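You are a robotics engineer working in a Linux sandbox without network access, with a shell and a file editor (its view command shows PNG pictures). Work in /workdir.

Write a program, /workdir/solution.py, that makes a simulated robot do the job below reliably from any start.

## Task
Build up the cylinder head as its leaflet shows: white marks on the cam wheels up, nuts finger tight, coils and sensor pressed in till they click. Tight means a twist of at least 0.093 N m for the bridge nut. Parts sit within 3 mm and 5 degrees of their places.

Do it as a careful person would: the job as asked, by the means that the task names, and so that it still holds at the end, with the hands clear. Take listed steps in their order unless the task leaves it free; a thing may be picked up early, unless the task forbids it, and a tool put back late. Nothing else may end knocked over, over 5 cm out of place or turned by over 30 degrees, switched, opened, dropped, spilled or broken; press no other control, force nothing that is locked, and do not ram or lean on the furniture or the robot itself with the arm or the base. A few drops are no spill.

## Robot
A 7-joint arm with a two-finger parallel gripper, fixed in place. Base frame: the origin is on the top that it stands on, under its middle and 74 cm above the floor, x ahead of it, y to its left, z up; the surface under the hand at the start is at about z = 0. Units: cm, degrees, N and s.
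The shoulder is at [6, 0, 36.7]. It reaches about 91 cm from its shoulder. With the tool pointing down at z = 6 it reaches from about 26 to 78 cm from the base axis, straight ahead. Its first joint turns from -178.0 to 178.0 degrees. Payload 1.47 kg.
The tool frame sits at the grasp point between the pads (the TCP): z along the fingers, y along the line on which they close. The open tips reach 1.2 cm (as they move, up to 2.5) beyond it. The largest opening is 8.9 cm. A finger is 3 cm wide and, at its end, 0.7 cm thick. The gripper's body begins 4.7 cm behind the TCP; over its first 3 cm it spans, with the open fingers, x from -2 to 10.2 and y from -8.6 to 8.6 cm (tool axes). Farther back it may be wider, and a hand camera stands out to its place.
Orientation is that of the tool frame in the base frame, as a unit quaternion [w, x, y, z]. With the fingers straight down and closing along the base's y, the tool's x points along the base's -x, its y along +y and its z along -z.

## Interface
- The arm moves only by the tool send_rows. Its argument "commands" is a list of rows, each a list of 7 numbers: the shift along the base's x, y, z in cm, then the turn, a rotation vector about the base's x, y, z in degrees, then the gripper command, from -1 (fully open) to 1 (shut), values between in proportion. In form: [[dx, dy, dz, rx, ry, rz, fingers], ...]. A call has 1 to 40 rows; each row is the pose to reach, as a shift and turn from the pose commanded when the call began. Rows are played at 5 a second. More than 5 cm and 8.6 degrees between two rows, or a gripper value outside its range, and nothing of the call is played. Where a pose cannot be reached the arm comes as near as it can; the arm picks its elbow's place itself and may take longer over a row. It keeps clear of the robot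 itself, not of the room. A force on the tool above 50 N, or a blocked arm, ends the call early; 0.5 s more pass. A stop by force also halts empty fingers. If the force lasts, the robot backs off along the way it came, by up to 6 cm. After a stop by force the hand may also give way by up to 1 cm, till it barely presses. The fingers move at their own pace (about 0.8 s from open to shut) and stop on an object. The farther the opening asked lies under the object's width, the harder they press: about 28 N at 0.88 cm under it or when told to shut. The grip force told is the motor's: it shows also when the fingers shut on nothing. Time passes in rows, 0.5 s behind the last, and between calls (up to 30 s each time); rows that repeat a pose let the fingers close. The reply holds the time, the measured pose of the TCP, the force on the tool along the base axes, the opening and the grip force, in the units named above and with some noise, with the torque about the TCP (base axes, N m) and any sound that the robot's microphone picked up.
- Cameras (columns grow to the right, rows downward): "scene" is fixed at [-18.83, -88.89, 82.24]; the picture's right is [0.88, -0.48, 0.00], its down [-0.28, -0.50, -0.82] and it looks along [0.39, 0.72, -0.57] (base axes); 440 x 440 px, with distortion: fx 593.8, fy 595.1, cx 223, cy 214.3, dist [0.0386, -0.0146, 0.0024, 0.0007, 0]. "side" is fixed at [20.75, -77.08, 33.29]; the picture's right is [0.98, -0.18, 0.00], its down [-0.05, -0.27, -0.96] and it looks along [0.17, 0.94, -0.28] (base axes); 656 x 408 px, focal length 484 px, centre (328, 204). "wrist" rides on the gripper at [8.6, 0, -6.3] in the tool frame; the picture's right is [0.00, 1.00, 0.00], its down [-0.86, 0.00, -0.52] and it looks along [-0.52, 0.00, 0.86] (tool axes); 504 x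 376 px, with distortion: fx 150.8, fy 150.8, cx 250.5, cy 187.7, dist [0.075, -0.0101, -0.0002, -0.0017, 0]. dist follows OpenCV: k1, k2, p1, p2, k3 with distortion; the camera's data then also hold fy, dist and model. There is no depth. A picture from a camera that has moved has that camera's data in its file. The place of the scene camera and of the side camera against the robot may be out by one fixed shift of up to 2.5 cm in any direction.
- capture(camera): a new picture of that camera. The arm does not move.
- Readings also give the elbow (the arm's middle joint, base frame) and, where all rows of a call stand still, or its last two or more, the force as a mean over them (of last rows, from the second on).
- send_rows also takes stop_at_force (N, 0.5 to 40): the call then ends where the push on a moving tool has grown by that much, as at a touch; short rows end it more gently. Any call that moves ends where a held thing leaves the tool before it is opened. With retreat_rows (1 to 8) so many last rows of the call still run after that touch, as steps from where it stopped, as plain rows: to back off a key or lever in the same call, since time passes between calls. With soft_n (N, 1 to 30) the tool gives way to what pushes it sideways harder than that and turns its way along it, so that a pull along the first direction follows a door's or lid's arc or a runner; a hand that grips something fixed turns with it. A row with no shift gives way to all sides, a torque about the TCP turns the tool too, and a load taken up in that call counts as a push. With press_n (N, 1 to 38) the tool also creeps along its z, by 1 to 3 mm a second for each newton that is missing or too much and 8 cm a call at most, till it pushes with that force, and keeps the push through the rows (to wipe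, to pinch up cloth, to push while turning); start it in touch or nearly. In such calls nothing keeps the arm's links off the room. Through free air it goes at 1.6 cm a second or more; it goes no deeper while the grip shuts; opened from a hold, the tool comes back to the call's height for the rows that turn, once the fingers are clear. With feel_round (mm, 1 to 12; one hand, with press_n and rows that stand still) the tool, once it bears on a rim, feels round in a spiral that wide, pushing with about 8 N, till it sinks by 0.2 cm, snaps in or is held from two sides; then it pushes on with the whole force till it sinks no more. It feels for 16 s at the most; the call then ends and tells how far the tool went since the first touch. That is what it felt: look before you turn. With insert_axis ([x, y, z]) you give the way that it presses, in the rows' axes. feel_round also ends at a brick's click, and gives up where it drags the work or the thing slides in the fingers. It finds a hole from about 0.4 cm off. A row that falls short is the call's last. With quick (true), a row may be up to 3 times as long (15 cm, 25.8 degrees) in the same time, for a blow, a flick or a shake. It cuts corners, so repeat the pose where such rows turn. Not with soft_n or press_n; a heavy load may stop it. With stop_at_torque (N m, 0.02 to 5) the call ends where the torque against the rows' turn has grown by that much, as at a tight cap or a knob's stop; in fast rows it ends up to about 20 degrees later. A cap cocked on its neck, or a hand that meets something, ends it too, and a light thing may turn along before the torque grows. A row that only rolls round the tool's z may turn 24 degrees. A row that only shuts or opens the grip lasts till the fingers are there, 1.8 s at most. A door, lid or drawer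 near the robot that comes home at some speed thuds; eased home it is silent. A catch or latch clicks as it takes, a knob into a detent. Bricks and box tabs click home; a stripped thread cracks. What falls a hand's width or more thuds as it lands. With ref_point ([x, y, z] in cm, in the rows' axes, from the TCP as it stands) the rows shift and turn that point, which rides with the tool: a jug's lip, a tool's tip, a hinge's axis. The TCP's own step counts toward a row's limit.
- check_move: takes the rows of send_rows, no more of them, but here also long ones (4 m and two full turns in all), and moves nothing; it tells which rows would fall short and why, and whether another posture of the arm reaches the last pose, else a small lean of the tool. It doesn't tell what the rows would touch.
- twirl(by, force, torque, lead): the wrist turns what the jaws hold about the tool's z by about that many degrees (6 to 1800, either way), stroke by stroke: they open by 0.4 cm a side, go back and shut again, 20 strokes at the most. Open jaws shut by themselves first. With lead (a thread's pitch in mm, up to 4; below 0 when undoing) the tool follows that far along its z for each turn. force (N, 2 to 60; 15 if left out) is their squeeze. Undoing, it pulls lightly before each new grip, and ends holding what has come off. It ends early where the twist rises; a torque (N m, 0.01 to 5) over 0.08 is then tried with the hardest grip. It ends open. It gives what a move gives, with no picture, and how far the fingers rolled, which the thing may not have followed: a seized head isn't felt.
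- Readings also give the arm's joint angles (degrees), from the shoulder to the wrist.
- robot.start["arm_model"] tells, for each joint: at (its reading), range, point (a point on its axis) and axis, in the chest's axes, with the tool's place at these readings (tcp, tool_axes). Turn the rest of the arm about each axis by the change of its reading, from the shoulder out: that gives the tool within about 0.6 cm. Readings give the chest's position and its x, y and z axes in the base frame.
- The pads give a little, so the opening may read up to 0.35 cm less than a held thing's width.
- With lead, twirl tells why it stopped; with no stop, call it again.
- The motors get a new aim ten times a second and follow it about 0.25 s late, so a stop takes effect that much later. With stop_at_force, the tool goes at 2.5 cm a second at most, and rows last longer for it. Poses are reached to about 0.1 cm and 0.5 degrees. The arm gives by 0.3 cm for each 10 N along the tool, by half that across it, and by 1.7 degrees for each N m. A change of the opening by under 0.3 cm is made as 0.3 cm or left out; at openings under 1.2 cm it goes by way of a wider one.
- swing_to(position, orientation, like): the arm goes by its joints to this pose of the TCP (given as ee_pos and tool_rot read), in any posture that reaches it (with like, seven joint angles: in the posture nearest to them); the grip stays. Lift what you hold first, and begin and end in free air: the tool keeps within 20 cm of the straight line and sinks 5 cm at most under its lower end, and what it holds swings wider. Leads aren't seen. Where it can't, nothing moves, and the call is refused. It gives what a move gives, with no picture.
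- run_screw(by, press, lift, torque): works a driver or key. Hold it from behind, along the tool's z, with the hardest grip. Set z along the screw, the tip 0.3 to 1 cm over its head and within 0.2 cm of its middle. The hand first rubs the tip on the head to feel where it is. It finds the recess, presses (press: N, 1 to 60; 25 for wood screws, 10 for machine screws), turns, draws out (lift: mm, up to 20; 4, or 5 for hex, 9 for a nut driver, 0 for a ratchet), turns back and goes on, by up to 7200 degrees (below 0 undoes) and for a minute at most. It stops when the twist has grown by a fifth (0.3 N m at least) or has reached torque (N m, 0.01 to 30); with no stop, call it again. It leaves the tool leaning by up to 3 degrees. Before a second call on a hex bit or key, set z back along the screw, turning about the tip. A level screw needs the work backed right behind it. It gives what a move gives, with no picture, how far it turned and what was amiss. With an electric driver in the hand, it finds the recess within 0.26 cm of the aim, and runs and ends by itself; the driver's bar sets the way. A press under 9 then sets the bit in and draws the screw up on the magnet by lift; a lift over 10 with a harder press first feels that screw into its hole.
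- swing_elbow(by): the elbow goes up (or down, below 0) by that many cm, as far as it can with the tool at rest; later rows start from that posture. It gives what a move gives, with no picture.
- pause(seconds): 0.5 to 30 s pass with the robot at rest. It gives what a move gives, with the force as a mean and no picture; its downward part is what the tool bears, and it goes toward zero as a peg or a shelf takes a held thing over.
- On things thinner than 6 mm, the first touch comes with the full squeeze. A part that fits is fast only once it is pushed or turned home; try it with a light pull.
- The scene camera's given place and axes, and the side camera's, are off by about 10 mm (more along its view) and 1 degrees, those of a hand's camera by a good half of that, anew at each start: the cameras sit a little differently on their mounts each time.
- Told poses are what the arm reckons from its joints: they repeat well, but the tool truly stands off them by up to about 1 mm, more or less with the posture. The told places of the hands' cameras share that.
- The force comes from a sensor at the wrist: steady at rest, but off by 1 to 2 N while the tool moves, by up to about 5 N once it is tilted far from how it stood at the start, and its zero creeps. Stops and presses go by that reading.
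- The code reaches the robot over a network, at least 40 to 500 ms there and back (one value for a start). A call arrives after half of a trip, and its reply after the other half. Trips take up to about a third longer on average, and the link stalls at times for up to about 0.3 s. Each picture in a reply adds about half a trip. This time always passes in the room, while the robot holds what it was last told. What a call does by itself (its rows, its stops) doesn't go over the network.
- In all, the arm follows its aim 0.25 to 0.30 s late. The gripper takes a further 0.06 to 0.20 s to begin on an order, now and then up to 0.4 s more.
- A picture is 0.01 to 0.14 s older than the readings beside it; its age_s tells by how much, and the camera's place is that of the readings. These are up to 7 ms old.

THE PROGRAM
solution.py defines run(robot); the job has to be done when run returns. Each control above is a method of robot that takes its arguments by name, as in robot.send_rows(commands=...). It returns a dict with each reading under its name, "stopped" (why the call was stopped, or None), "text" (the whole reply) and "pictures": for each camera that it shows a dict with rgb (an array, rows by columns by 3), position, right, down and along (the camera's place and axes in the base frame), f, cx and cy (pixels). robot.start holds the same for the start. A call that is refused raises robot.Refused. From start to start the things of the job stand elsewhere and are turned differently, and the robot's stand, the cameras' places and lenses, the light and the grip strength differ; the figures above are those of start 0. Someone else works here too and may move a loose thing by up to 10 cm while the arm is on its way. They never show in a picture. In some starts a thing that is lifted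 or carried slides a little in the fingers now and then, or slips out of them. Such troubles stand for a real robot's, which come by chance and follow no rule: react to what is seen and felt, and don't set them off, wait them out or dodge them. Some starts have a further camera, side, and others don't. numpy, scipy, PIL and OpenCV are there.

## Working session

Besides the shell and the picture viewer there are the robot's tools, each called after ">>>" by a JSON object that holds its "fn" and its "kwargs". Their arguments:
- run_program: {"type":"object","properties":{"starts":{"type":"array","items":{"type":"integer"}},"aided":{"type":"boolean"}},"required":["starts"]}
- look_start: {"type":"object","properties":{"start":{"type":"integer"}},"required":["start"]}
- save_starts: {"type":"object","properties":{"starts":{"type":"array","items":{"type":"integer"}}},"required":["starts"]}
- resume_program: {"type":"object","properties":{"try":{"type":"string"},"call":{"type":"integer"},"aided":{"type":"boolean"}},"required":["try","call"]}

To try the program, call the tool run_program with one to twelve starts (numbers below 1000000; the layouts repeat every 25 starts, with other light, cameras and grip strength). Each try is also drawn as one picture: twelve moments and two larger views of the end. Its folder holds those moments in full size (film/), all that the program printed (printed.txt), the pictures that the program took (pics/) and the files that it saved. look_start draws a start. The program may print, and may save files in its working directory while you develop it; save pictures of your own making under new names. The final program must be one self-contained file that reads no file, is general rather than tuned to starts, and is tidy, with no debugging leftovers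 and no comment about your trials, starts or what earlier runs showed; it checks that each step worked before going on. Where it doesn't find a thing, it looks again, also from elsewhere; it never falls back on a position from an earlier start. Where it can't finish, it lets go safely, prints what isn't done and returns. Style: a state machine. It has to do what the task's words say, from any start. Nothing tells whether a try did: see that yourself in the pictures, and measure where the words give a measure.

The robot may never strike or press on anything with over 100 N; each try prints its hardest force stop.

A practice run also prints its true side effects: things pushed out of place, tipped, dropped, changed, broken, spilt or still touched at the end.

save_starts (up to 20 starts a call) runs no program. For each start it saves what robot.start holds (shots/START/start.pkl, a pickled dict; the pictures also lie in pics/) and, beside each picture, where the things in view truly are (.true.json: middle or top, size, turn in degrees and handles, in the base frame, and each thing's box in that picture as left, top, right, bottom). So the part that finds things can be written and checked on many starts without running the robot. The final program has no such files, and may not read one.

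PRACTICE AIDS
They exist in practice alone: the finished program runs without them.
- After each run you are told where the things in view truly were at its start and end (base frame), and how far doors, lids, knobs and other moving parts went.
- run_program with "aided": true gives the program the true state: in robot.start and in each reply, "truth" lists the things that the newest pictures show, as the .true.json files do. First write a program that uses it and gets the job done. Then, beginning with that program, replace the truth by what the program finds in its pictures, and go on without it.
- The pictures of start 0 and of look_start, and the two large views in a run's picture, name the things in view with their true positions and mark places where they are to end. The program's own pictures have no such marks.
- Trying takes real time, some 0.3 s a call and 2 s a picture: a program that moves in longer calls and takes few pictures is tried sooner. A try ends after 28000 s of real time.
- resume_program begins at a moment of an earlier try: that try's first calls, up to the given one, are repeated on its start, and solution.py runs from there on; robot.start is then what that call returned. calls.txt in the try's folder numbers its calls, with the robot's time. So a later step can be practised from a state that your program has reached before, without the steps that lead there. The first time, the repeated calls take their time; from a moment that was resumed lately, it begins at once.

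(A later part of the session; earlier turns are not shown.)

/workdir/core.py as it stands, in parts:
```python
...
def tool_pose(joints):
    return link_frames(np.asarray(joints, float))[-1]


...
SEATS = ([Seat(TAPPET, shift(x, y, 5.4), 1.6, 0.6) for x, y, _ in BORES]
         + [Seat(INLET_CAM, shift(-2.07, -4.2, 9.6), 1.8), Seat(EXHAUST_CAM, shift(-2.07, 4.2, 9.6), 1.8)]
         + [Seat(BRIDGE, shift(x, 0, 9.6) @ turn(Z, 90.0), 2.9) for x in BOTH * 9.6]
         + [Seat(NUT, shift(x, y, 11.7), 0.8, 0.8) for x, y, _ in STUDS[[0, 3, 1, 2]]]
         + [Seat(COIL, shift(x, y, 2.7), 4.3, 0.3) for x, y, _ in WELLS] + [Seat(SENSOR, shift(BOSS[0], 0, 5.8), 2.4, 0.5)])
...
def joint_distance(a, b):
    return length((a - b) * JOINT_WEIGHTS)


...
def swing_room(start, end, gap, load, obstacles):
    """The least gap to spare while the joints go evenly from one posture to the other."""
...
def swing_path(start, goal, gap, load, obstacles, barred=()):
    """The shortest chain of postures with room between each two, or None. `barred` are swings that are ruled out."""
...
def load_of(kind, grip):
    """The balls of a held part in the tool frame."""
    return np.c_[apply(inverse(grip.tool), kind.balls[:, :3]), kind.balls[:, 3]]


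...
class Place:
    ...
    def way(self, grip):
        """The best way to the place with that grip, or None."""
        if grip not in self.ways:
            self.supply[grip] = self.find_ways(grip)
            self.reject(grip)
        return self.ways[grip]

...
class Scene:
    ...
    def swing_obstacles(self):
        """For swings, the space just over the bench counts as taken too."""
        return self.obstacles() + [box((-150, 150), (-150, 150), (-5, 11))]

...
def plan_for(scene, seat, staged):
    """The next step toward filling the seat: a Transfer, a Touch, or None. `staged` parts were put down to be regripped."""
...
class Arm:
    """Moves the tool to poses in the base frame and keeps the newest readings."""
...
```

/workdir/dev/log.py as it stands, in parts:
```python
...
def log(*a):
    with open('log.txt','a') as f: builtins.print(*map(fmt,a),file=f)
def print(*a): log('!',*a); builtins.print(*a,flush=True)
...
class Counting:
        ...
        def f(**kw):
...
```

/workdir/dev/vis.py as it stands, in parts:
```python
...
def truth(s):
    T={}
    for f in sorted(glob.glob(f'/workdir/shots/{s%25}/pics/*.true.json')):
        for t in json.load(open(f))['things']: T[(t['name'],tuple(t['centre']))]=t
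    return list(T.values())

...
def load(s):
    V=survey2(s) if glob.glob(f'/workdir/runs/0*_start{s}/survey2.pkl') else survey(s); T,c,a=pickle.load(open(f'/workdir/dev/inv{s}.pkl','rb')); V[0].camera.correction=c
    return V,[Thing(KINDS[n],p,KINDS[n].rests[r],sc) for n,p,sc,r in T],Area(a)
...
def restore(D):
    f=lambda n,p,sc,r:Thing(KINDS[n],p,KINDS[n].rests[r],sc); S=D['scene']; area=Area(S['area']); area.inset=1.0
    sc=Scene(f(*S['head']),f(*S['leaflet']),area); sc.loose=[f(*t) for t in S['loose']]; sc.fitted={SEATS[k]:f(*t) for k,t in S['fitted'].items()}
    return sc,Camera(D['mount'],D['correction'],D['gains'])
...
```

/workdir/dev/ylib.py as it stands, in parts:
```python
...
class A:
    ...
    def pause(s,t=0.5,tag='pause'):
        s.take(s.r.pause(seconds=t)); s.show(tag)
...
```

>>> {"fn": "run_program", "kwargs": {"starts": [0,1,2,3,4,5,6,7,8,9], "aided": true}}

```text
start 0: the program ran to its end; ended at 2027 s after 999 calls; force stops 0; side effects: none; picture: runs/017_start0/film.png
truly, at the start (base frame, cm): cylinder head middle [28.0, 18.3, 6.3], turned -90.0 degrees; bucket tappet middle [42.9, 1.4, 1.3], turned 63.0 degrees; bucket tappet middle [27.8, -31.1, 1.3], turned 45.0 degrees; bucket tappet middle [21.5, -22.0, 2.3], turned 42.0 degrees; bucket tappet middle [34.5, -15.9, 1.3], turned -17.0 degrees; bucket tappet middle [33.8, -4.0, 1.3], turned -166.0 degrees; bucket tappet middle [29.0, 1.7, 1.3], turned 43.0 degrees; bucket tappet middle [22.1, -32.4, 1.3], turned -42.0 degrees; bucket tappet middle [56.7, -5.3, 1.3], turned 19.0 degrees; inlet camshaft middle [30.6, 57.1, 4.0], turned -81.0 degrees; exhaust camshaft middle [39.6, 58.6, 4.0], turned -81.0 degrees; bearing bridge middle [16.1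, 50.4, 1.1], turned 133.0 degrees; bearing bridge middle [15.5, 38.2, 1.1], turned -67.0 degrees; bridge nut middle [44.3, 19.4, 0.7], turned -124.0 degrees; bridge nut middle [50.5, -16.6, 0.7], turned -129.0 degrees; bridge nut middle [51.7, -6.0, 0.7], turned -33.0 degrees
truly, at the end (base frame, cm): cylinder head middle [28.0, 18.3, 6.3], turned -90.0 degrees; bucket tappet middle [32.2, 26.1, 6.7], turned -144.0 degrees; bucket tappet middle [23.8, 26.1, 6.7], turned -151.0 degrees; bucket tappet middle [23.8, 13.9, 6.7], turned -173.0 degrees; bucket tappet middle [23.8, 17.7, 6.7], turned 110.0 degrees; bucket tappet middle [32.2, 17.7, 6.7], turned -23.0 degrees; bucket tappet middle [32.2, 13.9, 6.7], turned -140.0 degrees; bucket tappet middle [23.8, 22.3, 6.7], turned 126.0 degrees; bucket tappet middle [32.2, 22.3, 6.7], turned -177.0 degrees; inlet camshaft middle [23.8, 22.0, 9.6], turned -90.0 degrees; exhaust camshaft middle [32.2, 22.1, 9.6], turned -90.0 degrees; bearing bridge middle [28.0, 10.5, 10.7], turned 89.0 degrees; bearing bridge middle [28.0, 29.6, 10.7], turned -90.0 degrees; bridge nut middle [21.4, 29.5, 12.4], turned -53.0 degrees; bridge nut middle [34.6, 29.5, 12.4], turned 34.0 degrees; bridge nut middle [34.6, 10.5, 12.4], turned 16.0 degrees
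pick: the coil seems to have been moved
pick: the coil seems to have been moved
carry: no free path was found for the arm
carry: no free path was found for the arm
carry: no free path was found for the arm
carry: no free path was found for the arm
carry: no free path was found for the arm
carry: no free path was found for the arm
carry: no free path was found for the arm
carry: no place was found for the nut
carry: no place was found for the nut
carry: no place was found for the nut
carry: no place was found for the nut
carry: no place was found for the nut
carry: no place was found for the nut
Not fitted: nut, coil, coil, sensor

start 1: the program ran to its end; ended at 2318 s after 1249 calls; force stops 0; side effects: none; picture: runs/017_start1/film.png
truly, at the start (base frame, cm): cylinder head middle [31.7, 4.0, 6.3], turned -91.0 degrees; bucket tappet middle [26.9, -14.3, 1.3], turned 76.0 degrees; bucket tappet middle [31.1, -25.6, 1.3], turned 17.0 degrees; bucket tappet middle [18.6, -40.6, 1.3], turned -94.0 degrees; bucket tappet middle [7.3, -45.1, 1.3], turned 30.0 degrees; bucket tappet middle [35.4, -19.5, 1.3], turned 69.0 degrees; bucket tappet middle [53.2, -34.1, 1.3], turned 49.0 degrees; bucket tappet middle [26.8, -50.1, 1.3], turned 172.0 degrees; bucket tappet middle [36.5, -48.9, 1.3], turned -63.0 degrees; inlet camshaft middle [31.3, 36.7, 4.0], turned -76.0 degrees; exhaust camshaft middle [40.2, 38.8, 4.0], turned -76.0 degrees; bearing bridge middle [8.0, 25.5, 1.1], turned -94.0 degrees; bearing bridge middle [7.1, 37.1, 1.1], turned -59.0 degrees; bridge nut middle [46.7, -48.3, 0.7], turned -170.0 degrees; bridge nut middle [43.3, -12.3, 0.7], turned 89.0 degrees; bridge nut middle [44.1, -19.7, 0.7], turned 157.0 degrees
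truly, at the end (base frame, cm): cylinder head middle [31.7, 4.0, 6.3], turned -91.0 degrees; bucket tappet middle [35.8, -0.5, 6.7], turned -71.0 degrees; bucket tappet middle [27.6, 8.1, 6.7], turned 119.0 degrees; bucket tappet middle [27.7, 11.8, 6.7], turned 79.0 degrees; bucket tappet middle [36.1, 11.6, 6.7], turned 166.0 degrees; bucket tappet middle [36.1, 7.9, 6.7], turned 96.0 degrees; bucket tappet middle [27.4, -0.4, 6.7], turned -129.0 degrees; bucket tappet middle [27.5, 3.5, 6.7], turned -115.0 degrees; bucket tappet middle [35.9, 3.2, 6.7], turned -36.0 degrees; inlet camshaft middle [27.6, 7.8, 9.6], turned -91.0 degrees; exhaust camshaft middle [36.0, 7.5, 9.6], turned -91.0 degrees; bearing bridge middle [31.6, -3.9, 10.7], turned -91.0 degrees; bearing bridge middle [32.0, 15.1, 10.7], turned -91.0 degrees; bridge nut middle [38.6, 15.0, 12.4], turned -41.0 degrees; bridge nut middle [38.1, -4.0, 12.4], turned -96.0 degrees; bridge nut middle [7.3, 43.7, 0.7], turned -31.0 degrees
pick: the coil seems to have been moved
drag: the bridge was drawn out, to be gripped
drag: the bridge was drawn out, to be gripped
carry: no free path was found for the arm
carry: no free path was found for the arm
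carry: no free path was found for the arm
carry: no free path was found for the arm
carry: no free path was found for the arm
carry: no free path was found for the arm
carry: no free path was found for the arm
carry: no free path was found for the arm
carry: no free path was found for the arm
carry: no free path was found for the arm
carry: no free path was found for the arm
carry: no free path was found for the arm
Not fitted: nut, coil, coil, sensor

start 2: the program ran to its end; ended at 2167 s after 1250 calls; force stops 1, the hardest at 50 N; side effects: none; picture: runs/017_start2/film.png
truly, at the start (base frame, cm): cylinder head middle [35.1, 4.5, 6.3], turned -45.0 degrees; bucket tappet middle [45.4, -7.6, 1.3], turned -143.0 degrees; bucket tappet middle [54.3, -6.1, 1.3], turned 136.0 degrees; bucket tappet middle [69.3, -20.4, 1.3], turned -164.0 degrees; bucket tappet middle [34.8, -16.4, 1.3], turned 101.0 degrees; bucket tappet middle [53.8, 7.1, 1.3], turned -29.0 degrees; bucket tappet middle [58.0, -9.4, 1.3], turned 35.0 degrees; bucket tappet middle [65.7, -33.2, 1.3], turned -113.0 degrees; bucket tappet middle [82.3, -21.6, 1.3], turned -108.0 degrees; inlet camshaft middle [6.0, 31.1, 4.0], turned -29.0 degrees; exhaust camshaft middle [10.5, 39.2, 4.0], turned -29.0 degrees; bearing bridge middle [17.8, 11.8, 1.1], turned 124.0 degrees; bearing bridge middle [20.3, 47.4, 1.1], turned 55.0 degrees; bridge nut middle [57.4, -38.6, 0.7], turned 20.0 degrees; bridge nut middle [83.9, -12.2, 0.7], turned -146.0 degrees; bridge nut middle [51.4, -2.6, 0.7], turned 94.0 degrees
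truly, at the end (base frame, cm): cylinder head middle [35.2, 4.4, 6.3], turned -45.0 degrees; bucket tappet middle [26.7, 6.9, 6.7], turned -146.0 degrees; bucket tappet middle [29.4, 4.3, 6.7], turned -173.0 degrees; bucket tappet middle [38.6, 6.9, 6.7], turned 93.0 degrees; bucket tappet middle [35.3, 10.2, 6.7], turned -84.0 degrees; bucket tappet middle [32.6, 12.9, 6.7], turned 100.0 degrees; bucket tappet middle [32.6, 1.0, 6.7], turned 126.0 degrees; bucket tappet middle [35.3, -1.7, 6.7], turned -2.0 degrees; bucket tappet middle [41.3, 4.2, 8.0], turned -60.0 degrees; inlet camshaft middle [29.6, 4.0, 9.6], turned -45.0 degrees; exhaust camshaft middle [28.8, -20.8, 2.3], turned -42.0 degrees; bearing bridge middle [17.8, 11.8, 1.1], turned 124.0 degrees; bearing bridge middle [20.3, 47.4, 1.1], turned 55.0 degrees; bridge nut middle [57.4, -38.6, 0.7], turned 20.0 degrees; bridge nut middle [83.9, -12.2, 0.7], turned -146.0 degrees; bridge nut middle [51.4, -2.6, 0.7], turned 94.0 degrees
pick: the arm was stopped: stopped in row 6: the held thing left the tool; the commanded pose is now the measured one
pick: the arm was stopped: stopped in row 1: the held thing left the tool; the commanded pose is now the measured one
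carry: no free path was found for the arm
carry: no free path was found for the arm
carry: no free path was found for the arm
carry: no free path was found for the arm
carry: the arm was stopped: the held thing left the tool; the commanded pose is now the measured one
insert: the tappet did not go in
insert: the tappet did not go in
insert: the tappet did not go in
insert: the exhaust camshaft did not go in
insert: the exhaust camshaft did not go in
insert: the exhaust camshaft did not go in
insert: the exhaust camshaft did not go in
insert: the exhaust camshaft did not go in
insert: the exhaust camshaft did not go in
insert: the exhaust camshaft did not go in
insert: the exhaust camshaft did not go in
insert: the exhaust camshaft did not go in
Not fitted: exhaust camshaft, bridge, bridge, nut, nut, nut, nut, coil, coil, sensor

start 3: the program ran to its end; ended at 2426 s after 1154 calls; force stops 0; side effects: none; picture: runs/017_start3/film.png
truly, at the start (base frame, cm): cylinder head middle [25.6, 18.9, 6.3], turned -88.0 degrees; bucket tappet middle [56.9, -12.8, 1.3], turned 141.0 degrees; bucket tappet middle [23.7, -34.4, 1.3], turned -10.0 degrees; bucket tappet middle [32.6, -17.1, 1.3], turned 71.0 degrees; bucket tappet middle [31.9, -9.8, 1.3], turned 103.0 degrees; bucket tappet middle [50.0, -13.2, 1.3], turned -116.0 degrees; bucket tappet middle [45.1, -36.9, 1.3], turned -9.0 degrees; bucket tappet middle [8.5, -23.8, 1.3], turned -5.0 degrees; bucket tappet middle [39.5, 0.7, 1.3], turned 127.0 degrees; inlet camshaft middle [33.6, 48.0, 4.0], turned -90.0 degrees; exhaust camshaft middle [42.8, 48.0, 4.0], turned -90.0 degrees; bearing bridge middle [1.2, 44.3, 1.1], turned -78.0 degrees; bearing bridge middle [20.8, 38.1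, 1.1], turned 91.0 degrees; bridge nut middle [44.3, 17.0, 0.7], turned -79.0 degrees; bridge nut middle [40.5, -3.7, 0.7], turned 176.0 degrees; bridge nut middle [36.2, -11.4, 0.7], turned -20.0 degrees
truly, at the end (base frame, cm): cylinder head middle [25.6, 18.8, 6.3], turned -88.0 degrees; bucket tappet middle [21.4, 18.1, 6.7], turned -35.0 degrees; bucket tappet middle [21.2, 26.5, 6.7], turned 116.0 degrees; bucket tappet middle [29.6, 23.0, 6.7], turned 179.0 degrees; bucket tappet middle [21.5, 14.3, 6.7], turned -176.0 degrees; bucket tappet middle [29.5, 26.7, 6.7], turned -174.0 degrees; bucket tappet middle [29.8, 18.3, 6.7], turned 26.0 degrees; bucket tappet middle [29.9, 14.6, 6.7], turned -7.0 degrees; bucket tappet middle [21.3, 22.7, 6.7], turned 168.0 degrees; inlet camshaft middle [21.3, 22.4, 9.6], turned -88.0 degrees; exhaust camshaft middle [29.7, 22.7, 9.6], turned -88.0 degrees; bearing bridge middle [25.3, 30.0, 10.7], turned 92.0 degrees; bridge nut middle [18.6, 29.8, 12.4], turned -23.0 degrees; bridge nut middle [31.8, 30.2, 12.4], turned -143.0 degrees; bridge nut middle [22.1, 32.8, 0.8], turned -62.0 degrees; bridge nut middle [32.4, 11.2, 12.4], turned 24.0 degrees
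carry: no free path was found for the arm
carry: the arm was stopped: the held thing left the tool; the commanded pose is now the measured one
carry: the arm was stopped: the held thing left the tool; the commanded pose is now the measured one
Not fitted: nut, coil, coil, sensor

start 4: the program ran to its end; ended at 1061 s after 674 calls; force stops 0; side effects: none; picture: runs/017_start4/film.png
truly, at the start (base frame, cm): cylinder head middle [28.0, 13.3, 6.3], turned -90.0 degrees; bucket tappet middle [35.0, -14.9, 1.3], turned -53.0 degrees; bucket tappet middle [50.9, -14.6, 1.3], turned -90.0 degrees; bucket tappet middle [31.7, -3.2, 1.3], turned -121.0 degrees; bucket tappet middle [35.5, -28.8, 1.3], turned -170.0 degrees; bucket tappet middle [42.0, 0.7, 1.3], turned -27.0 degrees; bucket tappet middle [23.0, -40.8, 1.3], turned 175.0 degrees; bucket tappet middle [36.7, -35.1, 1.3], turned -140.0 degrees; bucket tappet middle [33.2, -21.6, 1.3], turned 4.0 degrees; inlet camshaft middle [36.4, 50.4, 4.0], turned -90.0 degrees; exhaust camshaft middle [55.2, 57.1, 2.3], turned 59.0 degrees; bearing bridge middle [6.9, 41.5, 1.1], turned -104.0 degrees; bearing bridge middle [27.8, 38.7, 1.1], turned 9.0 degrees; bridge nut middle [42.1, 18.4, 0.7], turned -71.0 degrees; bridge nut middle [18.4, -38.6, 0.7], turned 32.0 degrees; bridge nut middle [33.1, -16.9, 0.7], turned 50.0 degrees
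truly, at the end (base frame, cm): cylinder head middle [28.0, 13.3, 6.3], turned -90.0 degrees; bucket tappet middle [14.3, 58.6, 1.3], turned 73.0 degrees; bucket tappet middle [32.2, 17.3, 6.7], turned 67.0 degrees; bucket tappet middle [31.7, -3.2, 1.3], turned -121.0 degrees; bucket tappet middle [23.8, 21.1, 6.7], turned -119.0 degrees; bucket tappet middle [23.8, 12.7, 6.7], turned -62.0 degrees; bucket tappet middle [32.2, 21.1, 6.7], turned -36.0 degrees; bucket tappet middle [23.8, 17.3, 6.7], turned -12.0 degrees; bucket tappet middle [32.2, 12.7, 6.7], turned -4.0 degrees; inlet camshaft middle [36.4, 50.4, 4.0], turned -90.0 degrees; exhaust camshaft middle [55.2, 57.1, 2.3], turned 59.0 degrees; bearing bridge middle [6.9, 41.5, 1.1], turned -104.0 degrees; bearing bridge middle [27.8, 38.7, 1.1], turned 9.0 degrees; bridge nut middle [42.1, 18.4, 0.7], turned -71.0 degrees; bridge nut middle [18.4, -38.6, 0.7], turned 32.0 degrees; bridge nut middle [33.1, -16.9, 0.7], turned 50.0 degrees
pick: the coil seems to have been moved
carry: no free path was found for the arm
carry: no free path was found for the arm
carry: no free path was found for the arm
carry: no free path was found for the arm
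carry: no free path was found for the arm
carry: no free path was found for the arm
carry: no free path was found for the arm
carry: no free path was found for the arm
carry: no free path was found for the arm
carry: no free path was found for the arm
carry: no free path was found for the arm
carry: no free path was found for the arm
carry: no free path was found for the arm
Not fitted: tappet, tappet, inlet camshaft, exhaust camshaft, bridge, bridge, nut, nut, nut, nut, coil, coil, sensor

start 5: the program ran to its end; ended at 2400 s after 1152 calls; force stops 1, the hardest at 50 N; side effects: none; picture: runs/017_start5/film.png
truly, at the start (base frame, cm): cylinder head middle [28.0, 28.3, 6.3], turned -90.0 degrees; bucket tappet middle [20.0, 12.5, 1.3], turned -76.0 degrees; bucket tappet middle [32.7, 7.9, 1.3], turned -74.0 degrees; bucket tappet middle [17.6, -19.8, 1.3], turned 91.0 degrees; bucket tappet middle [35.1, 2.1, 1.3], turned -107.0 degrees; bucket tappet middle [40.8, 18.4, 1.3], turned -87.0 degrees; bucket tappet middle [27.5, 0.0, 2.3], turned 90.0 degrees; bucket tappet middle [23.5, -21.0, 1.3], turned -34.0 degrees; bucket tappet middle [42.4, 13.5, 1.3], turned -91.0 degrees; inlet camshaft middle [29.8, 60.6, 2.3], turned 88.0 degrees; exhaust camshaft middle [42.8, 68.2, 4.0], turned -83.0 degrees; bearing bridge middle [17.0, 53.4, 1.1], turned -136.0 degrees; bearing bridge middle [13.9, 73.1, 1.1], turned 59.0 degrees; bridge nut middle [59.4, 5.5, 0.7], turned 12.0 degrees; bridge nut middle [25.8, 12.5, 0.7], turned -125.0 degrees; bridge nut middle [51.4, -14.7, 0.7], turned -78.0 degrees
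truly, at the end (base frame, cm): cylinder head middle [27.9, 28.3, 6.3], turned -90.0 degrees; bucket tappet middle [32.1, 23.9, 6.7], turned 6.0 degrees; bucket tappet middle [32.1, 32.3, 6.7], turned 35.0 degrees; bucket tappet middle [32.2, 27.7, 6.7], turned 138.0 degrees; bucket tappet middle [23.7, 32.3, 6.7], turned -23.0 degrees; bucket tappet middle [23.7, 36.1, 6.7], turned -134.0 degrees; bucket tappet middle [23.8, 23.9, 6.7], turned 175.0 degrees; bucket tappet middle [23.7, 27.7, 6.7], turned 88.0 degrees; bucket tappet middle [32.1, 36.1, 6.7], turned -61.0 degrees; inlet camshaft middle [23.7, 32.1, 9.6], turned -90.0 degrees; exhaust camshaft middle [32.1, 32.1, 9.6], turned -90.0 degrees; bearing bridge middle [27.9, 39.5, 10.7], turned 90.0 degrees; bearing bridge middle [28.0, 20.6, 10.7], turned 90.0 degrees; bridge nut middle [34.5, 39.5, 12.4], turned 58.0 degrees; bridge nut middle [34.6, 20.5, 12.4], turned -10.0 degrees; bridge nut middle [21.3, 39.5, 12.4], turned -180.0 degrees
carry: no free path was found for the arm
carry: no free path was found for the arm
carry: no free path was found for the arm
carry: no free path was found for the arm
carry: no free path was found for the arm
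carry: no free path was found for the arm
carry: no free path was found for the arm
carry: no free path was found for the arm
carry: no free path was found for the arm
carry: no free path was found for the arm
carry: no free path was found for the arm
carry: no free path was found for the arm
carry: no free path was found for the arm
Not fitted: sensor

start 6: the program ran to its end; ended at 2320 s after 1213 calls; force stops 0; side effects: none; picture: runs/017_start6/film.png
truly, at the start (base frame, cm): cylinder head middle [28.0, 8.3, 6.3], turned -90.0 degrees; bucket tappet middle [37.6, -8.0, 1.3], turned 97.0 degrees; bucket tappet middle [34.1, -27.3, 1.3], turned 127.0 degrees; bucket tappet middle [34.7, -18.7, 1.3], turned 111.0 degrees; bucket tappet middle [14.7, -27.4, 1.3], turned -53.0 degrees; bucket tappet middle [43.5, 18.3, 1.3], turned -17.0 degrees; bucket tappet middle [42.7, 10.9, 1.3], turned 42.0 degrees; bucket tappet middle [30.4, -38.9, 1.3], turned -10.0 degrees; bucket tappet middle [18.6, -8.9, 1.3], turned -151.0 degrees; inlet camshaft middle [10.2, 30.0, 2.3], turned 4.0 degrees; exhaust camshaft middle [53.6, 48.0, 2.2], turned 96.0 degrees; bearing bridge middle [18.5, 46.5, 1.1], turned 150.0 degrees; bearing bridge middle [32.8, 25.5, 1.1], turned 95.0 degrees; bridge nut middle [49.6, -15.2, 0.7], turned 155.0 degrees; bridge nut middle [31.1, -7.1, 0.7], turned 10.0 degrees; bridge nut middle [15.1, -37.7, 0.7], turned -171.0 degrees
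truly, at the end (base frame, cm): cylinder head middle [28.0, 8.2, 6.3], turned -90.0 degrees; bucket tappet middle [23.8, 7.6, 6.7], turned 137.0 degrees; bucket tappet middle [23.8, 16.0, 6.7], turned -111.0 degrees; bucket tappet middle [32.2, 12.2, 6.7], turned 163.0 degrees; bucket tappet middle [32.2, 7.6, 6.7], turned 27.0 degrees; bucket tappet middle [32.2, 16.0, 6.7], turned -87.0 degrees; bucket tappet middle [23.8, 12.2, 6.7], turned 23.0 degrees; bucket tappet middle [32.2, 3.8, 6.7], turned -23.0 degrees; bucket tappet middle [23.8, 3.8, 6.7], turned -11.0 degrees; inlet camshaft middle [23.8, 11.9, 9.6], turned -90.0 degrees; exhaust camshaft middle [32.2, 11.9, 9.6], turned -90.0 degrees; bearing bridge middle [27.9, 19.4, 10.7], turned 90.0 degrees; bearing bridge middle [28.0, 0.4, 10.7], turned 90.0 degrees; bridge nut middle [34.6, 0.4, 12.4], turned 174.0 degrees; bridge nut middle [45.5, 29.9, 0.8], turned 7.0 degrees; bridge nut middle [21.4, 19.4, 12.4], turned 179.0 degrees
pick: the coil seems to have been moved
pick: the tappet was not gripped as planned
carry: the arm was stopped: the held thing left the tool; the commanded pose is now the measured one
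set_down: the hand was stopped on its way down: stopped in row 21: the force on the tool changed by as much as was asked; the commanded pose now lies on the row's line, as far along as the tool got
pick: the arm was stopped: stopped in row 6: the held thing left the tool; the commanded pose is now the measured one
carry: no free path was found for the arm
carry: no free path was found for the arm
carry: no free path was found for the arm
carry: no free path was found for the arm
carry: the arm was stopped: the held thing left the tool; the commanded pose is now the measured one
choose: the nut cannot be taken to its seat
choose: the nut cannot be taken to its seat
choose: the nut cannot be taken to its seat
Not fitted: nut, coil, coil, sensor

start 7: the program ran to its end; ended at 2073 s after 1157 calls; force stops 0; side effects: none; picture: runs/017_start7/film.png
truly, at the start (base frame, cm): cylinder head middle [24.6, 19.1, 6.3], turned -83.0 degrees; bucket tappet middle [40.0, 8.7, 1.3], turned 130.0 degrees; bucket tappet middle [34.5, -1.6, 1.3], turned 143.0 degrees; bucket tappet middle [21.5, -10.0, 2.3], turned 143.0 degrees; bucket tappet middle [32.5, -34.4, 1.3], turned -15.0 degrees; bucket tappet middle [34.1, -9.5, 1.3], turned -175.0 degrees; bucket tappet middle [57.1, -4.5, 1.3], turned -69.0 degrees; bucket tappet middle [34.1, -21.4, 1.3], turned -12.0 degrees; bucket tappet middle [8.6, -24.1, 1.3], turned -174.0 degrees; inlet camshaft middle [14.4, 54.6, 2.3], turned -8.0 degrees; exhaust camshaft middle [42.0, 53.6, 2.9], turned -171.0 degrees; bearing bridge middle [14.1, 38.5, 1.1], turned 111.0 degrees; bearing bridge middle [5.9, 45.7, 1.1], turned 97.0 degrees; bridge nut middle [48.4, -15.6, 0.7], turned -74.0 degrees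; bridge nut middle [41.0, 0.4, 0.7], turned -99.0 degrees; bridge nut middle [39.5, -26.0, 0.7], turned 51.0 degrees
truly, at the end (base frame, cm): cylinder head middle [24.6, 19.1, 6.3], turned -83.0 degrees; bucket tappet middle [27.8, 27.4, 6.7], turned -153.0 degrees; bucket tappet middle [28.9, 19.0, 6.7], turned 178.0 degrees; bucket tappet middle [29.3, 15.2, 6.7], turned -48.0 degrees; bucket tappet middle [19.5, 26.4, 6.7], turned 123.0 degrees; bucket tappet middle [20.5, 18.0, 6.7], turned -131.0 degrees; bucket tappet middle [28.3, 23.6, 6.7], turned 46.0 degrees; bucket tappet middle [19.9, 22.6, 6.7], turned -126.0 degrees; bucket tappet middle [21.0, 14.2, 6.7], turned -12.0 degrees; inlet camshaft middle [20.0, 22.3, 9.6], turned -83.0 degrees; exhaust camshaft middle [28.3, 23.3, 9.6], turned -83.0 degrees; bearing bridge middle [25.5, 11.3, 10.7], turned -83.0 degrees; bearing bridge middle [23.3, 30.3, 10.7], turned -83.0 degrees; bridge nut middle [-0.6, 44.9, 0.7], turned -81.0 degrees; bridge nut middle [17.1, 24.6, 7.8], turned -178.0 degrees; bridge nut middle [32.1, 12.1, 12.4], turned 30.0 degrees
pick: the tappet was not gripped as planned
carry: no free path was found for the arm
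carry: no free path was found for the arm
carry: no free path was found for the arm
carry: no free path was found for the arm
carry: no free path was found for the arm
carry: no free path was found for the arm
carry: no free path was found for the arm
carry: no free path was found for the arm
carry: no free path was found for the arm
carry: no free path was found for the arm
carry: no free path was found for the arm
carry: no free path was found for the arm
carry: no free path was found for the arm
carry: no free path was found for the arm
Not fitted: nut, coil, coil, sensor

start 8: the program ran to its end; ended at 1329 s after 923 calls; force stops 0; side effects: none; picture: runs/017_start8/film.png
truly, at the start (base frame, cm): cylinder head middle [31.0, 7.9, 6.3], turned -91.0 degrees; bucket tappet middle [34.4, -43.2, 1.3], turned 121.0 degrees; bucket tappet middle [15.9, -16.4, 2.3], turned 94.0 degrees; bucket tappet middle [30.9, -36.8, 1.3], turned -47.0 degrees; bucket tappet middle [22.9, -45.4, 1.3], turned -117.0 degrees; bucket tappet middle [18.2, -36.2, 1.3], turned 88.0 degrees; bucket tappet middle [52.7, -15.5, 1.3], turned -46.0 degrees; bucket tappet middle [32.0, -28.6, 1.3], turned -123.0 degrees; bucket tappet middle [54.4, -36.7, 1.3], turned 5.0 degrees; inlet camshaft middle [33.5, 37.1, 4.0], turned -87.0 degrees; exhaust camshaft middle [53.7, 49.7, 2.3], turned 106.0 degrees; bearing bridge middle [20.6, 31.5, 1.1], turned 131.0 degrees; bearing bridge middle [11.7, 49.2, 1.1], turned 17.0 degrees; bridge nut middle [44.0, -7.9, 0.7], turned -63.0 degrees; bridge nut middle [35.6, -9.7, 0.7], turned 38.0 degrees; bridge nut middle [50.1, -34.9, 0.7], turned -91.0 degrees
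truly, at the end (base frame, cm): cylinder head middle [31.0, 7.9, 6.3], turned -91.0 degrees; bucket tappet middle [35.2, 7.2, 6.7], turned -14.0 degrees; bucket tappet middle [35.1, 3.4, 6.7], turned -133.0 degrees; bucket tappet middle [27.0, 15.8, 6.7], turned 171.0 degrees; bucket tappet middle [35.4, 11.8, 8.0], turned 101.0 degrees; bucket tappet middle [27.0, 12.0, 6.7], turned 104.0 degrees; bucket tappet middle [26.8, 7.4, 6.7], turned 27.0 degrees; bucket tappet middle [35.5, 15.6, 6.7], turned 48.0 degrees; bucket tappet middle [26.7, 3.6, 6.7], turned 135.0 degrees; inlet camshaft middle [26.9, 11.7, 9.6], turned -91.0 degrees; exhaust camshaft middle [35.3, 11.7, 11.0], turned -91.0 degrees; bearing bridge middle [20.6, 31.5, 1.1], turned 131.0 degrees; bearing bridge middle [11.7, 49.2, 1.1], turned 17.0 degrees; bridge nut middle [44.0, -7.9, 0.7], turned -63.0 degrees; bridge nut middle [35.6, -9.7, 0.7], turned 38.0 degrees; bridge nut middle [50.1, -34.9, 0.7], turned -91.0 degrees
pick: the arm was stopped: stopped in row 4: the held thing left the tool; the commanded pose is now the measured one
insert: the tappet did not go in
insert: the tappet did not go in
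insert: the tappet did not go in
insert: the tappet did not go in
insert: the tappet did not go in
insert: the tappet did not go in
insert: the tappet did not go in
insert: the exhaust camshaft did not go in
insert: the exhaust camshaft did not go in
insert: the exhaust camshaft did not go in
carry: no place was found for the exhaust camshaft
carry: no place was found for the exhaust camshaft
carry: no place was found for the exhaust camshaft
carry: no place was found for the exhaust camshaft
carry: no place was found for the exhaust camshaft
carry: no place was found for the exhaust camshaft
carry: no place was found for the exhaust camshaft
carry: no place was found for the exhaust camshaft
carry: no place was found for the exhaust camshaft
carry: no place was found for the exhaust camshaft
Not fitted: exhaust camshaft, bridge, bridge, nut, nut, nut, nut, coil, coil, sensor

start 9: the program ran to its end; ended at 2740 s after 1406 calls; force stops 1, the hardest at 81 N; side effects: none; picture: runs/017_start9/film.png
truly, at the start (base frame, cm): cylinder head middle [28.0, 23.3, 6.3], turned -90.0 degrees; bucket tappet middle [42.8, 14.7, 1.3], turned 60.0 degrees; bucket tappet middle [34.5, 3.9, 1.3], turned -15.0 degrees; bucket tappet middle [14.6, 9.2, 1.3], turned 163.0 degrees; bucket tappet middle [31.0, -28.3, 1.3], turned 113.0 degrees; bucket tappet middle [58.6, -1.0, 1.3], turned 81.0 degrees; bucket tappet middle [35.6, -22.1, 1.3], turned 58.0 degrees; bucket tappet middle [33.7, -4.4, 1.3], turned 73.0 degrees; bucket tappet middle [36.6, -29.9, 1.3], turned 131.0 degrees; inlet camshaft middle [19.4, 41.7, 2.3], turned -178.0 degrees; exhaust camshaft middle [49.4, 58.6, 2.8], turned -160.0 degrees; bearing bridge middle [2.5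, 59.2, 1.1], turned -52.0 degrees; bearing bridge middle [22.4, 58.7, 1.1], turned -15.0 degrees; bridge nut middle [25.3, -23.6, 0.7], turned 175.0 degrees; bridge nut middle [7.9, -20.6, 0.7], turned 128.0 degrees; bridge nut middle [47.7, -24.6, 0.7], turned 151.0 degrees
truly, at the end (base frame, cm): cylinder head middle [27.9, 23.3, 6.3], turned -90.0 degrees; bucket tappet middle [32.1, 31.1, 6.7], turned 10.0 degrees; bucket tappet middle [32.1, 22.7, 6.7], turned -12.0 degrees; bucket tappet middle [23.7, 27.3, 6.7], turned 139.0 degrees; bucket tappet middle [23.8, 22.7, 6.7], turned -112.0 degrees; bucket tappet middle [32.2, 27.3, 6.7], turned -142.0 degrees; bucket tappet middle [23.8, 18.9, 6.7], turned 167.0 degrees; bucket tappet middle [23.7, 31.1, 6.7], turned -81.0 degrees; inlet camshaft middle [23.7, 27.1, 9.6], turned -90.0 degrees; exhaust camshaft middle [32.1, 27.0, 9.6], turned -90.0 degrees; bearing bridge middle [28.0, 34.6, 10.7], turned -90.0 degrees; bearing bridge middle [27.9, 15.5, 10.7], turned -91.0 degrees; bridge nut middle [34.5, 34.5, 12.4], turned -161.0 degrees; bridge nut middle [21.3, 15.5, 12.4], turned -102.0 degrees; bridge nut middle [34.5, 15.5, 12.4], turned 47.0 degrees; bridge nut middle [21.3, 34.5, 12.4], turned -99.0 degrees
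survey: the head could not be measured
drag: the sensor was drawn out, to be gripped
drag: the sensor was drawn out, to be gripped
carry: no free path was found for the arm
carry: no free path was found for the arm
carry: no free path was found for the arm
carry: no free path was found for the arm
carry: no free path was found for the arm
carry: no free path was found for the arm
carry: no free path was found for the arm
carry: no free path was found for the arm
carry: no free path was found for the arm
carry: no free path was found for the arm
carry: no free path was found for the arm
Not fitted: sensor
```

```bash
cd /workdir
for s in 0 1 4 5 7 9; do echo "== $s"; grep -n -B7 -m1 "no free path" runs/017_start$s/log.txt | cut -c1-170; done; tail -qn2 runs/017_start*/log.txt | grep -o "t[0-9]* cpu.*" | tr '\n' ';'
```

```text
== 0
315-PICK #819 t1654 cpu52 m212
316-  confirm 0.74 0.82 [14.88 -23.9 0.46] [0.30 0.14 -0.00] T[19.72 34.4 11.94]
317-  confirm 0.76 0.87 [14.57 -24.0 0.46] [-0.31 -0.13 -0.00] T[20.0 34.5 11.94]
318-  shut 1.27 1.40 [-0.03 0.01 0.01] [0.00 0.20 -0.10]
319-  hand ref 838 0.80 0.79 [-0.06 0.00 0.06] 1.41 1.27 T[19.91 34.6 11.70]
320-CARRY #841 t1688 cpu52 m212
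321-  hand now 843 0.82 0.80 [-0.17 0.00 0.15] -0.04 1.27 T[19.88 34.5 -5.82]
322:! carry: no free path was found for the arm
== 1
356-PICK #981 t1793 cpu59 m207
357-  confirm 0.74 0.98 [6.84 43.6 0.46] [-0.04 -0.16 0.00] T[18.56 -28.3 11.94]
358-  confirm 0.70 1.00 [6.87 43.6 0.46] [0.03 0.04 0.00] T[18.53 -28.3 11.94]
359-  shut 1.33 1.40 [-0.01 0.03 -0.05] [-0.10 1.40 1.10]
360-  hand ref 999 0.54 0.58 [0.10 -0.00 -0.11] 1.78 1.33 T[18.63 -28.3 11.75]
361-CARRY #1002 t1820 cpu60 m207
362-  hand now 1004 0.53 0.53 [-0.21 0.01 0.23] 0.32 1.33 T[18.60 -28.4 -5.79]
363:! carry: no free path was found for the arm
== 4
126-PICK #386 t554 cpu44 m196
127-  confirm 0.97 0.90 [35.0 -14.91 1.30] [-0.07 0.08 0.00] T[0.01 0.01 0.00]
128-  confirm 0.89 0.87 [35.0 -14.96 1.30] [0.01 -0.06 0.00] T[-0.00 0.06 0.00]
129-  shut 2.77 2.80 [0.01 -0.00 -0.06] [0.40 -0.50 0.20]
130-  hand ref 405 0.71 0.65 [0.05 -0.02 -0.04] -0.30 2.77 T[-0.01 -0.07 -0.07]
131-CARRY #408 t587 cpu44 m196
132-  hand now 410 0.69 0.71 [-0.11 0.01 0.06] 1.91 2.77 T[0.04 0.02 -0.11]
133:! carry: no free path was found for the arm
== 5
406-PICK #1072 t2281 cpu66 m206
407-  confirm 0.58 0.85 [1.57 43.8 0.99] [-0.36 0.21 -0.31] 
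408-  confirm 0.59 0.50 [1.56 44.1 1.43] [-0.01 0.27 0.45] 
409-  shut 2.55 2.60 [0.00 -0.01 0.02] [-0.70 0.30 0.50]
410-  hand ref 1092 0.67 0.71 [-0.26 0.00 0.22] -0.77 2.55 
411-CARRY #1095 t2317 cpu66 m206
412-  hand now 1097 0.54 0.62 [-0.33 0.01 0.26] -1.32 2.55 
413:! carry: no free path was found for the arm
== 7
146-PICK #445 t645 cpu46 m213
147-  confirm 0.95 0.98 [21.5 -10.18 2.30] [0.06 -0.01 0.00] T[-0.04 0.18 0.00]
148-  confirm 0.91 1.00 [21.5 -10.13 2.30] [-0.06 0.05 0.00] T[0.02 0.13 0.00]
149-  shut 2.81 2.80 [0.02 0.06 0.04] [0.30 -0.40 0.30]
150-  hand ref 467 0.78 0.78 [-0.03 -0.00 0.03] -0.17 2.81 T[-0.01 0.05 -0.27]
151-CARRY #470 t682 cpu46 m213
152-  hand now 472 0.79 0.79 [-0.00 0.00 0.01] 0.33 2.81 T[-0.06 0.16 -0.32]
153:! carry: no free path was found for the arm
== 9
426-PICK #1152 t2568 cpu80 m212
427-  confirm 0.68 0.97 [23.5 7.90 0.88] [-0.05 0.19 -0.46] 
428-  confirm 0.64 0.85 [23.5 7.81 1.15] [0.05 -0.09 0.27] 
429-  shut 2.57 2.60 [0.06 0.01 -0.01] [-1.20 -0.80 0.30]
430-  hand ref 1172 0.61 0.63 [0.02 -0.00 -0.07] 1.58 2.57 
431-CARRY #1175 t2613 cpu80 m212
432-  hand now 1177 0.56 0.65 [-0.08 0.01 -0.05] 2.76 2.57 
433:! carry: no free path was found for the arm
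t2422 cpu62 m332;t2318 cpu67 m225;
```

```bash
cd /workdir && export OMP_NUM_THREADS=1; for p in "0 843" "1 1004" "4 410" "5 1097" "7 472" "9 1177"; do set -- $p; echo "== $1: $(sed -n "$2,$(( $2 + 34 ))p" runs/017_start$1/calls.txt | awk '{printf "%s:%s ",$2,substr($4,1,5)}')"; grep -B40 -m1 "no free path" runs/017_start$1/log.txt | grep plan | tail -1; done
```

```text
== 0: 1689.9:captu 1692.3:swing 1694.4:swing 1697.4:swing 1700.2:swing 1703.0:swing 1705.8:swing 1708.5:swing 1711.0:swing 1713.6:swing 1716.4:swing 1719.0:swing 1721.6:swing 1723.4:pause 1724.6:pause 1724.8:captu 1727.5:swing 1730.5:swing 1733.0:swing 1735.6:swing 1738.2:swing 1740.9:swing 1743.4:swing 1746.0:swing 1748.6:swing 1751.2:swing 1753.8:swing 1756.5:swing 1759.1:swing 1761.8:swing 1764.4:swing 1766.2:pause 1767.5:pause 1767.7:captu 1770.6:swing 
  plan 15 nut [14.58 -24.0 0.46]  2.81 w 1.40 lean 0 0
== 1: 1821.7:captu 1824.2:swing 1826.3:swing 1827.9:swing 1830.4:swing 1833.1:swing 1835.6:swing 1838.0:swing 1840.5:swing 1843.0:swing 1845.4:swing 1847.9:swing 1849.5:pause 1850.6:pause 1850.6:captu 1853.2:swing 1855.7:swing 1858.2:swing 1860.7:swing 1863.1:swing 1865.6:swing 1868.1:swing 1870.5:swing 1873.0:swing 1875.5:swing 1877.9:swing 1880.4:swing 1882.8:swing 1885.3:swing 1887.8:swing 1889.4:pause 1890.4:pause 1890.5:captu 1893.1:swing 1895.6:swing 
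  plan 15 nut [6.88 43.7 0.46]  2.85 w 1.40 lean 0 0
== 4: 588.0:captu 590.0:swing 592.0:swing 594.7:swing 596.5:swing 599.1:swing 601.9:swing 604.5:swing 606.7:swing 608.5:swing 611.2:swing 613.0:swing 614.9:swing 616.8:swing 618.5:pause 619.7:pause 619.8:captu 622.0:swing 623.8:swing 625.7:swing 627.5:swing 629.4:swing 631.2:swing 633.1:swing 635.1:swing 636.9:swing 638.9:swing 640.8:swing 642.8:swing 644.6:swing 646.5:swing 648.3:swing 650.0:pause 651.1:pause 651.3:captu 
  plan 6 tappet [35.1 -14.99 1.30]  2.69 w 2.80 lean 0 0
== 5: 2318.8:captu 2321.5:pause 2322.7:pause 2323.0:captu 2325.6:pause 2326.9:pause 2327.1:captu 2329.8:pause 2331.1:pause 2331.3:captu 2334.1:pause 2335.3:pause 2335.6:captu 2338.3:pause 2339.6:pause 2339.9:captu 2342.5:pause 2343.8:pause 2344.1:captu 2346.8:pause 2348.0:pause 2348.4:captu 2351.0:pause 2352.3:pause 2352.5:captu 2355.3:pause 2356.6:pause 2356.9:captu 2359.5:pause 2360.8:pause 2361.1:captu 2363.7:pause 2365.1:pause 2365.3:captu 2368.0:pause 
  plan 18 sensor [1.94 43.6 1.30]  3.91 w 2.60 lean 15 75
== 7: 683.8:captu 686.9:swing 691.1:pause 692.4:pause 692.5:captu 697.8:swing 699.5:pause 700.7:pause 700.9:captu 703.3:swing 705.6:swing 705.8:check 707.0:pause 707.2:captu 710.6:send_ 712.5:send_ 713.8:pause 713.9:captu 715.0:send_ 716.2:pause 717.1:send_ 718.3:pause 719.2:send_ 720.4:pause 722.0:send_ 723.9:send_ 726.8:send_ 728.3:send_ 730.0:send_ 731.4:send_ 732.6:pause 732.9:captu 734.6:send_ 736.9:swing 738.5:swing 
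  plan 7 tappet [21.5 -10.17 2.30]  2.19 w 2.80 lean 0 0
== 9: 2614.8:captu 2621.9:pause 2623.2:pause 2623.6:captu 2630.9:pause 2632.3:pause 2632.6:captu 2640.5:pause 2641.9:pause 2642.2:captu 2649.6:pause 2651.0:pause 2651.3:captu 2658.8:pause 2660.1:pause 2660.6:captu 2667.9:pause 2669.4:pause 2669.9:captu 2677.3:pause 2678.7:pause 2678.9:captu 2686.3:pause 2687.6:pause 2687.9:captu 2695.6:pause 2696.9:pause 2697.3:captu 2705.1:pause 2706.4:pause 2706.7:captu 2713.7:pause 2713.9:captu 2727.7:send_ 2733.5:send_ 
  plan 18 sensor [23.5 7.71 1.34] STAGE 4.88 w 2.60 lean 15 15
```

```bash
cd /workdir/dev && export OMP_NUM_THREADS=1 && cat > w1.py <<'EOF'
from vis import *
import os
def state_before(run,n): 
    k=max(int(f.split('state')[-1][:-4]) for f in glob.glob(f'/workdir/runs/{run}/state*.pkl') if int(f.split('state')[-1][:-4])<=n)
    return restore(pickle.load(open(f'/workdir/runs/{run}/state{k}.pkl','rb')))
if __name__=='__main__':
  for s,n in ((0,843),(1,1004),(4,410),(5,1097),(7,472),(9,1177)):
    sc,cam=state_before(f'017_start{s}',n); seat=next(x for x in SEATS if x not in sc.fitted); p=plan_for(sc,seat,[])
    a,b=p.start.way(p.grip),p.end.way(p.grip); sc.loose.remove(p.thing); load=load_of(p.thing.kind,p.grip); obs=sc.swing_obstacles()
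    q,goal=a.loaded.joints,b.loaded.joints; print(s,p.thing.kind.name,round(p.cost,2),'\n from',q.round(),'\n to  ',goal.round(),tool_pose(goal)[:3,3],'room',swing_room(q,q,p.grip.width,load,obs),swing_room(goal,goal,p.grip.width,load,obs))
    for _ in range(8):
        path=swing_path(q,goal,p.grip.width,load,obs)
        if path is None: print('  none'); break
        hops=np.ceil(joint_distance(q,path[0])/65+1e-6); q=q+(path[0]-q)/hops; print('  ',len(path),hops,q.round())
        if len(path)==hops==1: break
EOF
python3 w1.py
```

```text
0 nut 2.81 
 from [-70. -33.  -0. 169.  -0.  45. -54.] 
 to   [ 81. -19. -38. 154. 163. -42. 102.] [21.37 10.39 20.44] room 0.329511235368928 3.009067588179974
   1 3.0 [-20. -28. -13. 164.  54.  16.  -2.]
   1 2.0 [ 30. -23. -25. 159. 109. -13.  50.]
   1 1.0 [ 81. -19. -38. 154. 163. -42. 102.]
1 nut 2.85 
 from [ 89.   4.   0. 134.   0.  42. -90.] 
 to   [ 38. -17. -40. 153. 163. -42. -62.] [24.86 -3.74 20.44] room 4.0 3.0090675881799536
   1 2.0 [ 63.  -6. -20. 143.  81.   0. -76.]
   1 1.0 [ 38. -17. -40. 153. 163. -42. -62.]
4 tappet 2.69 
 from [-27. -17.  -0. 155.  -0.  42. -72.] 
 to   [ 157.   18. -139.  152. -163.  -43.  109.] [23.72  8.92 21.24] room 4.0 4.0
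   2 1.0 [ 18. -28.   4. 148.   2.  60. -36.]
   1 4.0 [ 53. -17. -32. 149. -39.  34.   1.]
   1 3.0 [ 87.  -5. -67. 150. -80.   8.  37.]
   1 2.0 [ 122.    6. -103.  151. -122.  -17.   73.]
   1 1.0 [ 157.   18. -139.  152. -163.  -43.  109.]
5 sensor 3.91 
 from [ 95.  17.   1. 114.  -0.  64.   0.] 
 to   [ -27.   38.    0.  153. -114.  -70.  -11.] [28.   15.35 22.14] room 4.0 3.372709631301344
  none
7 tappet 2.19 
 from [  73.   32. -126.  156. -146.  -50.  156.] 
 to   [ 34. -28.   0. 164.   0.  44. -78.] [29.15 15.61 21.24] room 3.004913001963712 4.0
   2 3.0 [ 66.  11. -85. 147. -98.  -6.  95.]
   1 2.0 [ 50.  -8. -43. 156. -49.  19.   8.]
   1 1.0 [ 34. -28.   0. 164.   0.  44. -78.]
9 sensor 4.88 
 from [ 54. -34. -30. 164. 162. -34. -96.] 
 to   [100.   7. -12. 130.  23.  47. 157.] [ 2.46 44.3  20.72] room 0.7845256381390318 4.0
   1 2.0 [ 77. -14. -21. 147.  92.   6.  31.]
   1 1.0 [100.   7. -12. 130.  23.  47. 157.]
```

```bash
cd /workdir && cat > dev/x_swing.py <<'EOF'

np.set_printoptions(linewidth=200,suppress=True,precision=1)
def run(robot):
    arm=Arm(robot)
    def hop(q,tag=''):
        q=np.array(q,float); t=robot.pause(seconds=.5)['time_s']
        try: arm.hop(q); print(tag,q.round(),'->',arm.joints.round(),tool_pose(q)[:3,3].round(),arm.stopped or '',round(robot.pause(seconds=.5)['time_s']-t,1))
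        except Setback as e: print(tag,q.round(),'REFUSED',str(e)[20:170])
    def go(a,b,n):
        for k in range(1,n+1): hop(np.array(a)+(np.array(b)-np.array(a))*k/n,f'  {k}/{n}')
    A=np.array([89,4,0,134,0,42,-90.]); B=np.array([38,-17,-40,153,163,-42,-62.])
    hop([70,-15,0,135,0,60,-110]); hop(A)
    go(A,B,2); hop(B,'again'); hop(A,'back'); hop(B,'direct'); hop(A,'back')
    go(A,B,5); go(B,A,3)
    B=np.array([20,-20,0,140,165,-60,-62.]); A=np.array([20,-20,0,140,0,60,-62.]); hop(A); hop(B,'direct'); hop(A); go(A,B,3); hop(B); 
EOF
cat core.py dev/x_swing.py > solution.py
```

```text
(no output)
```

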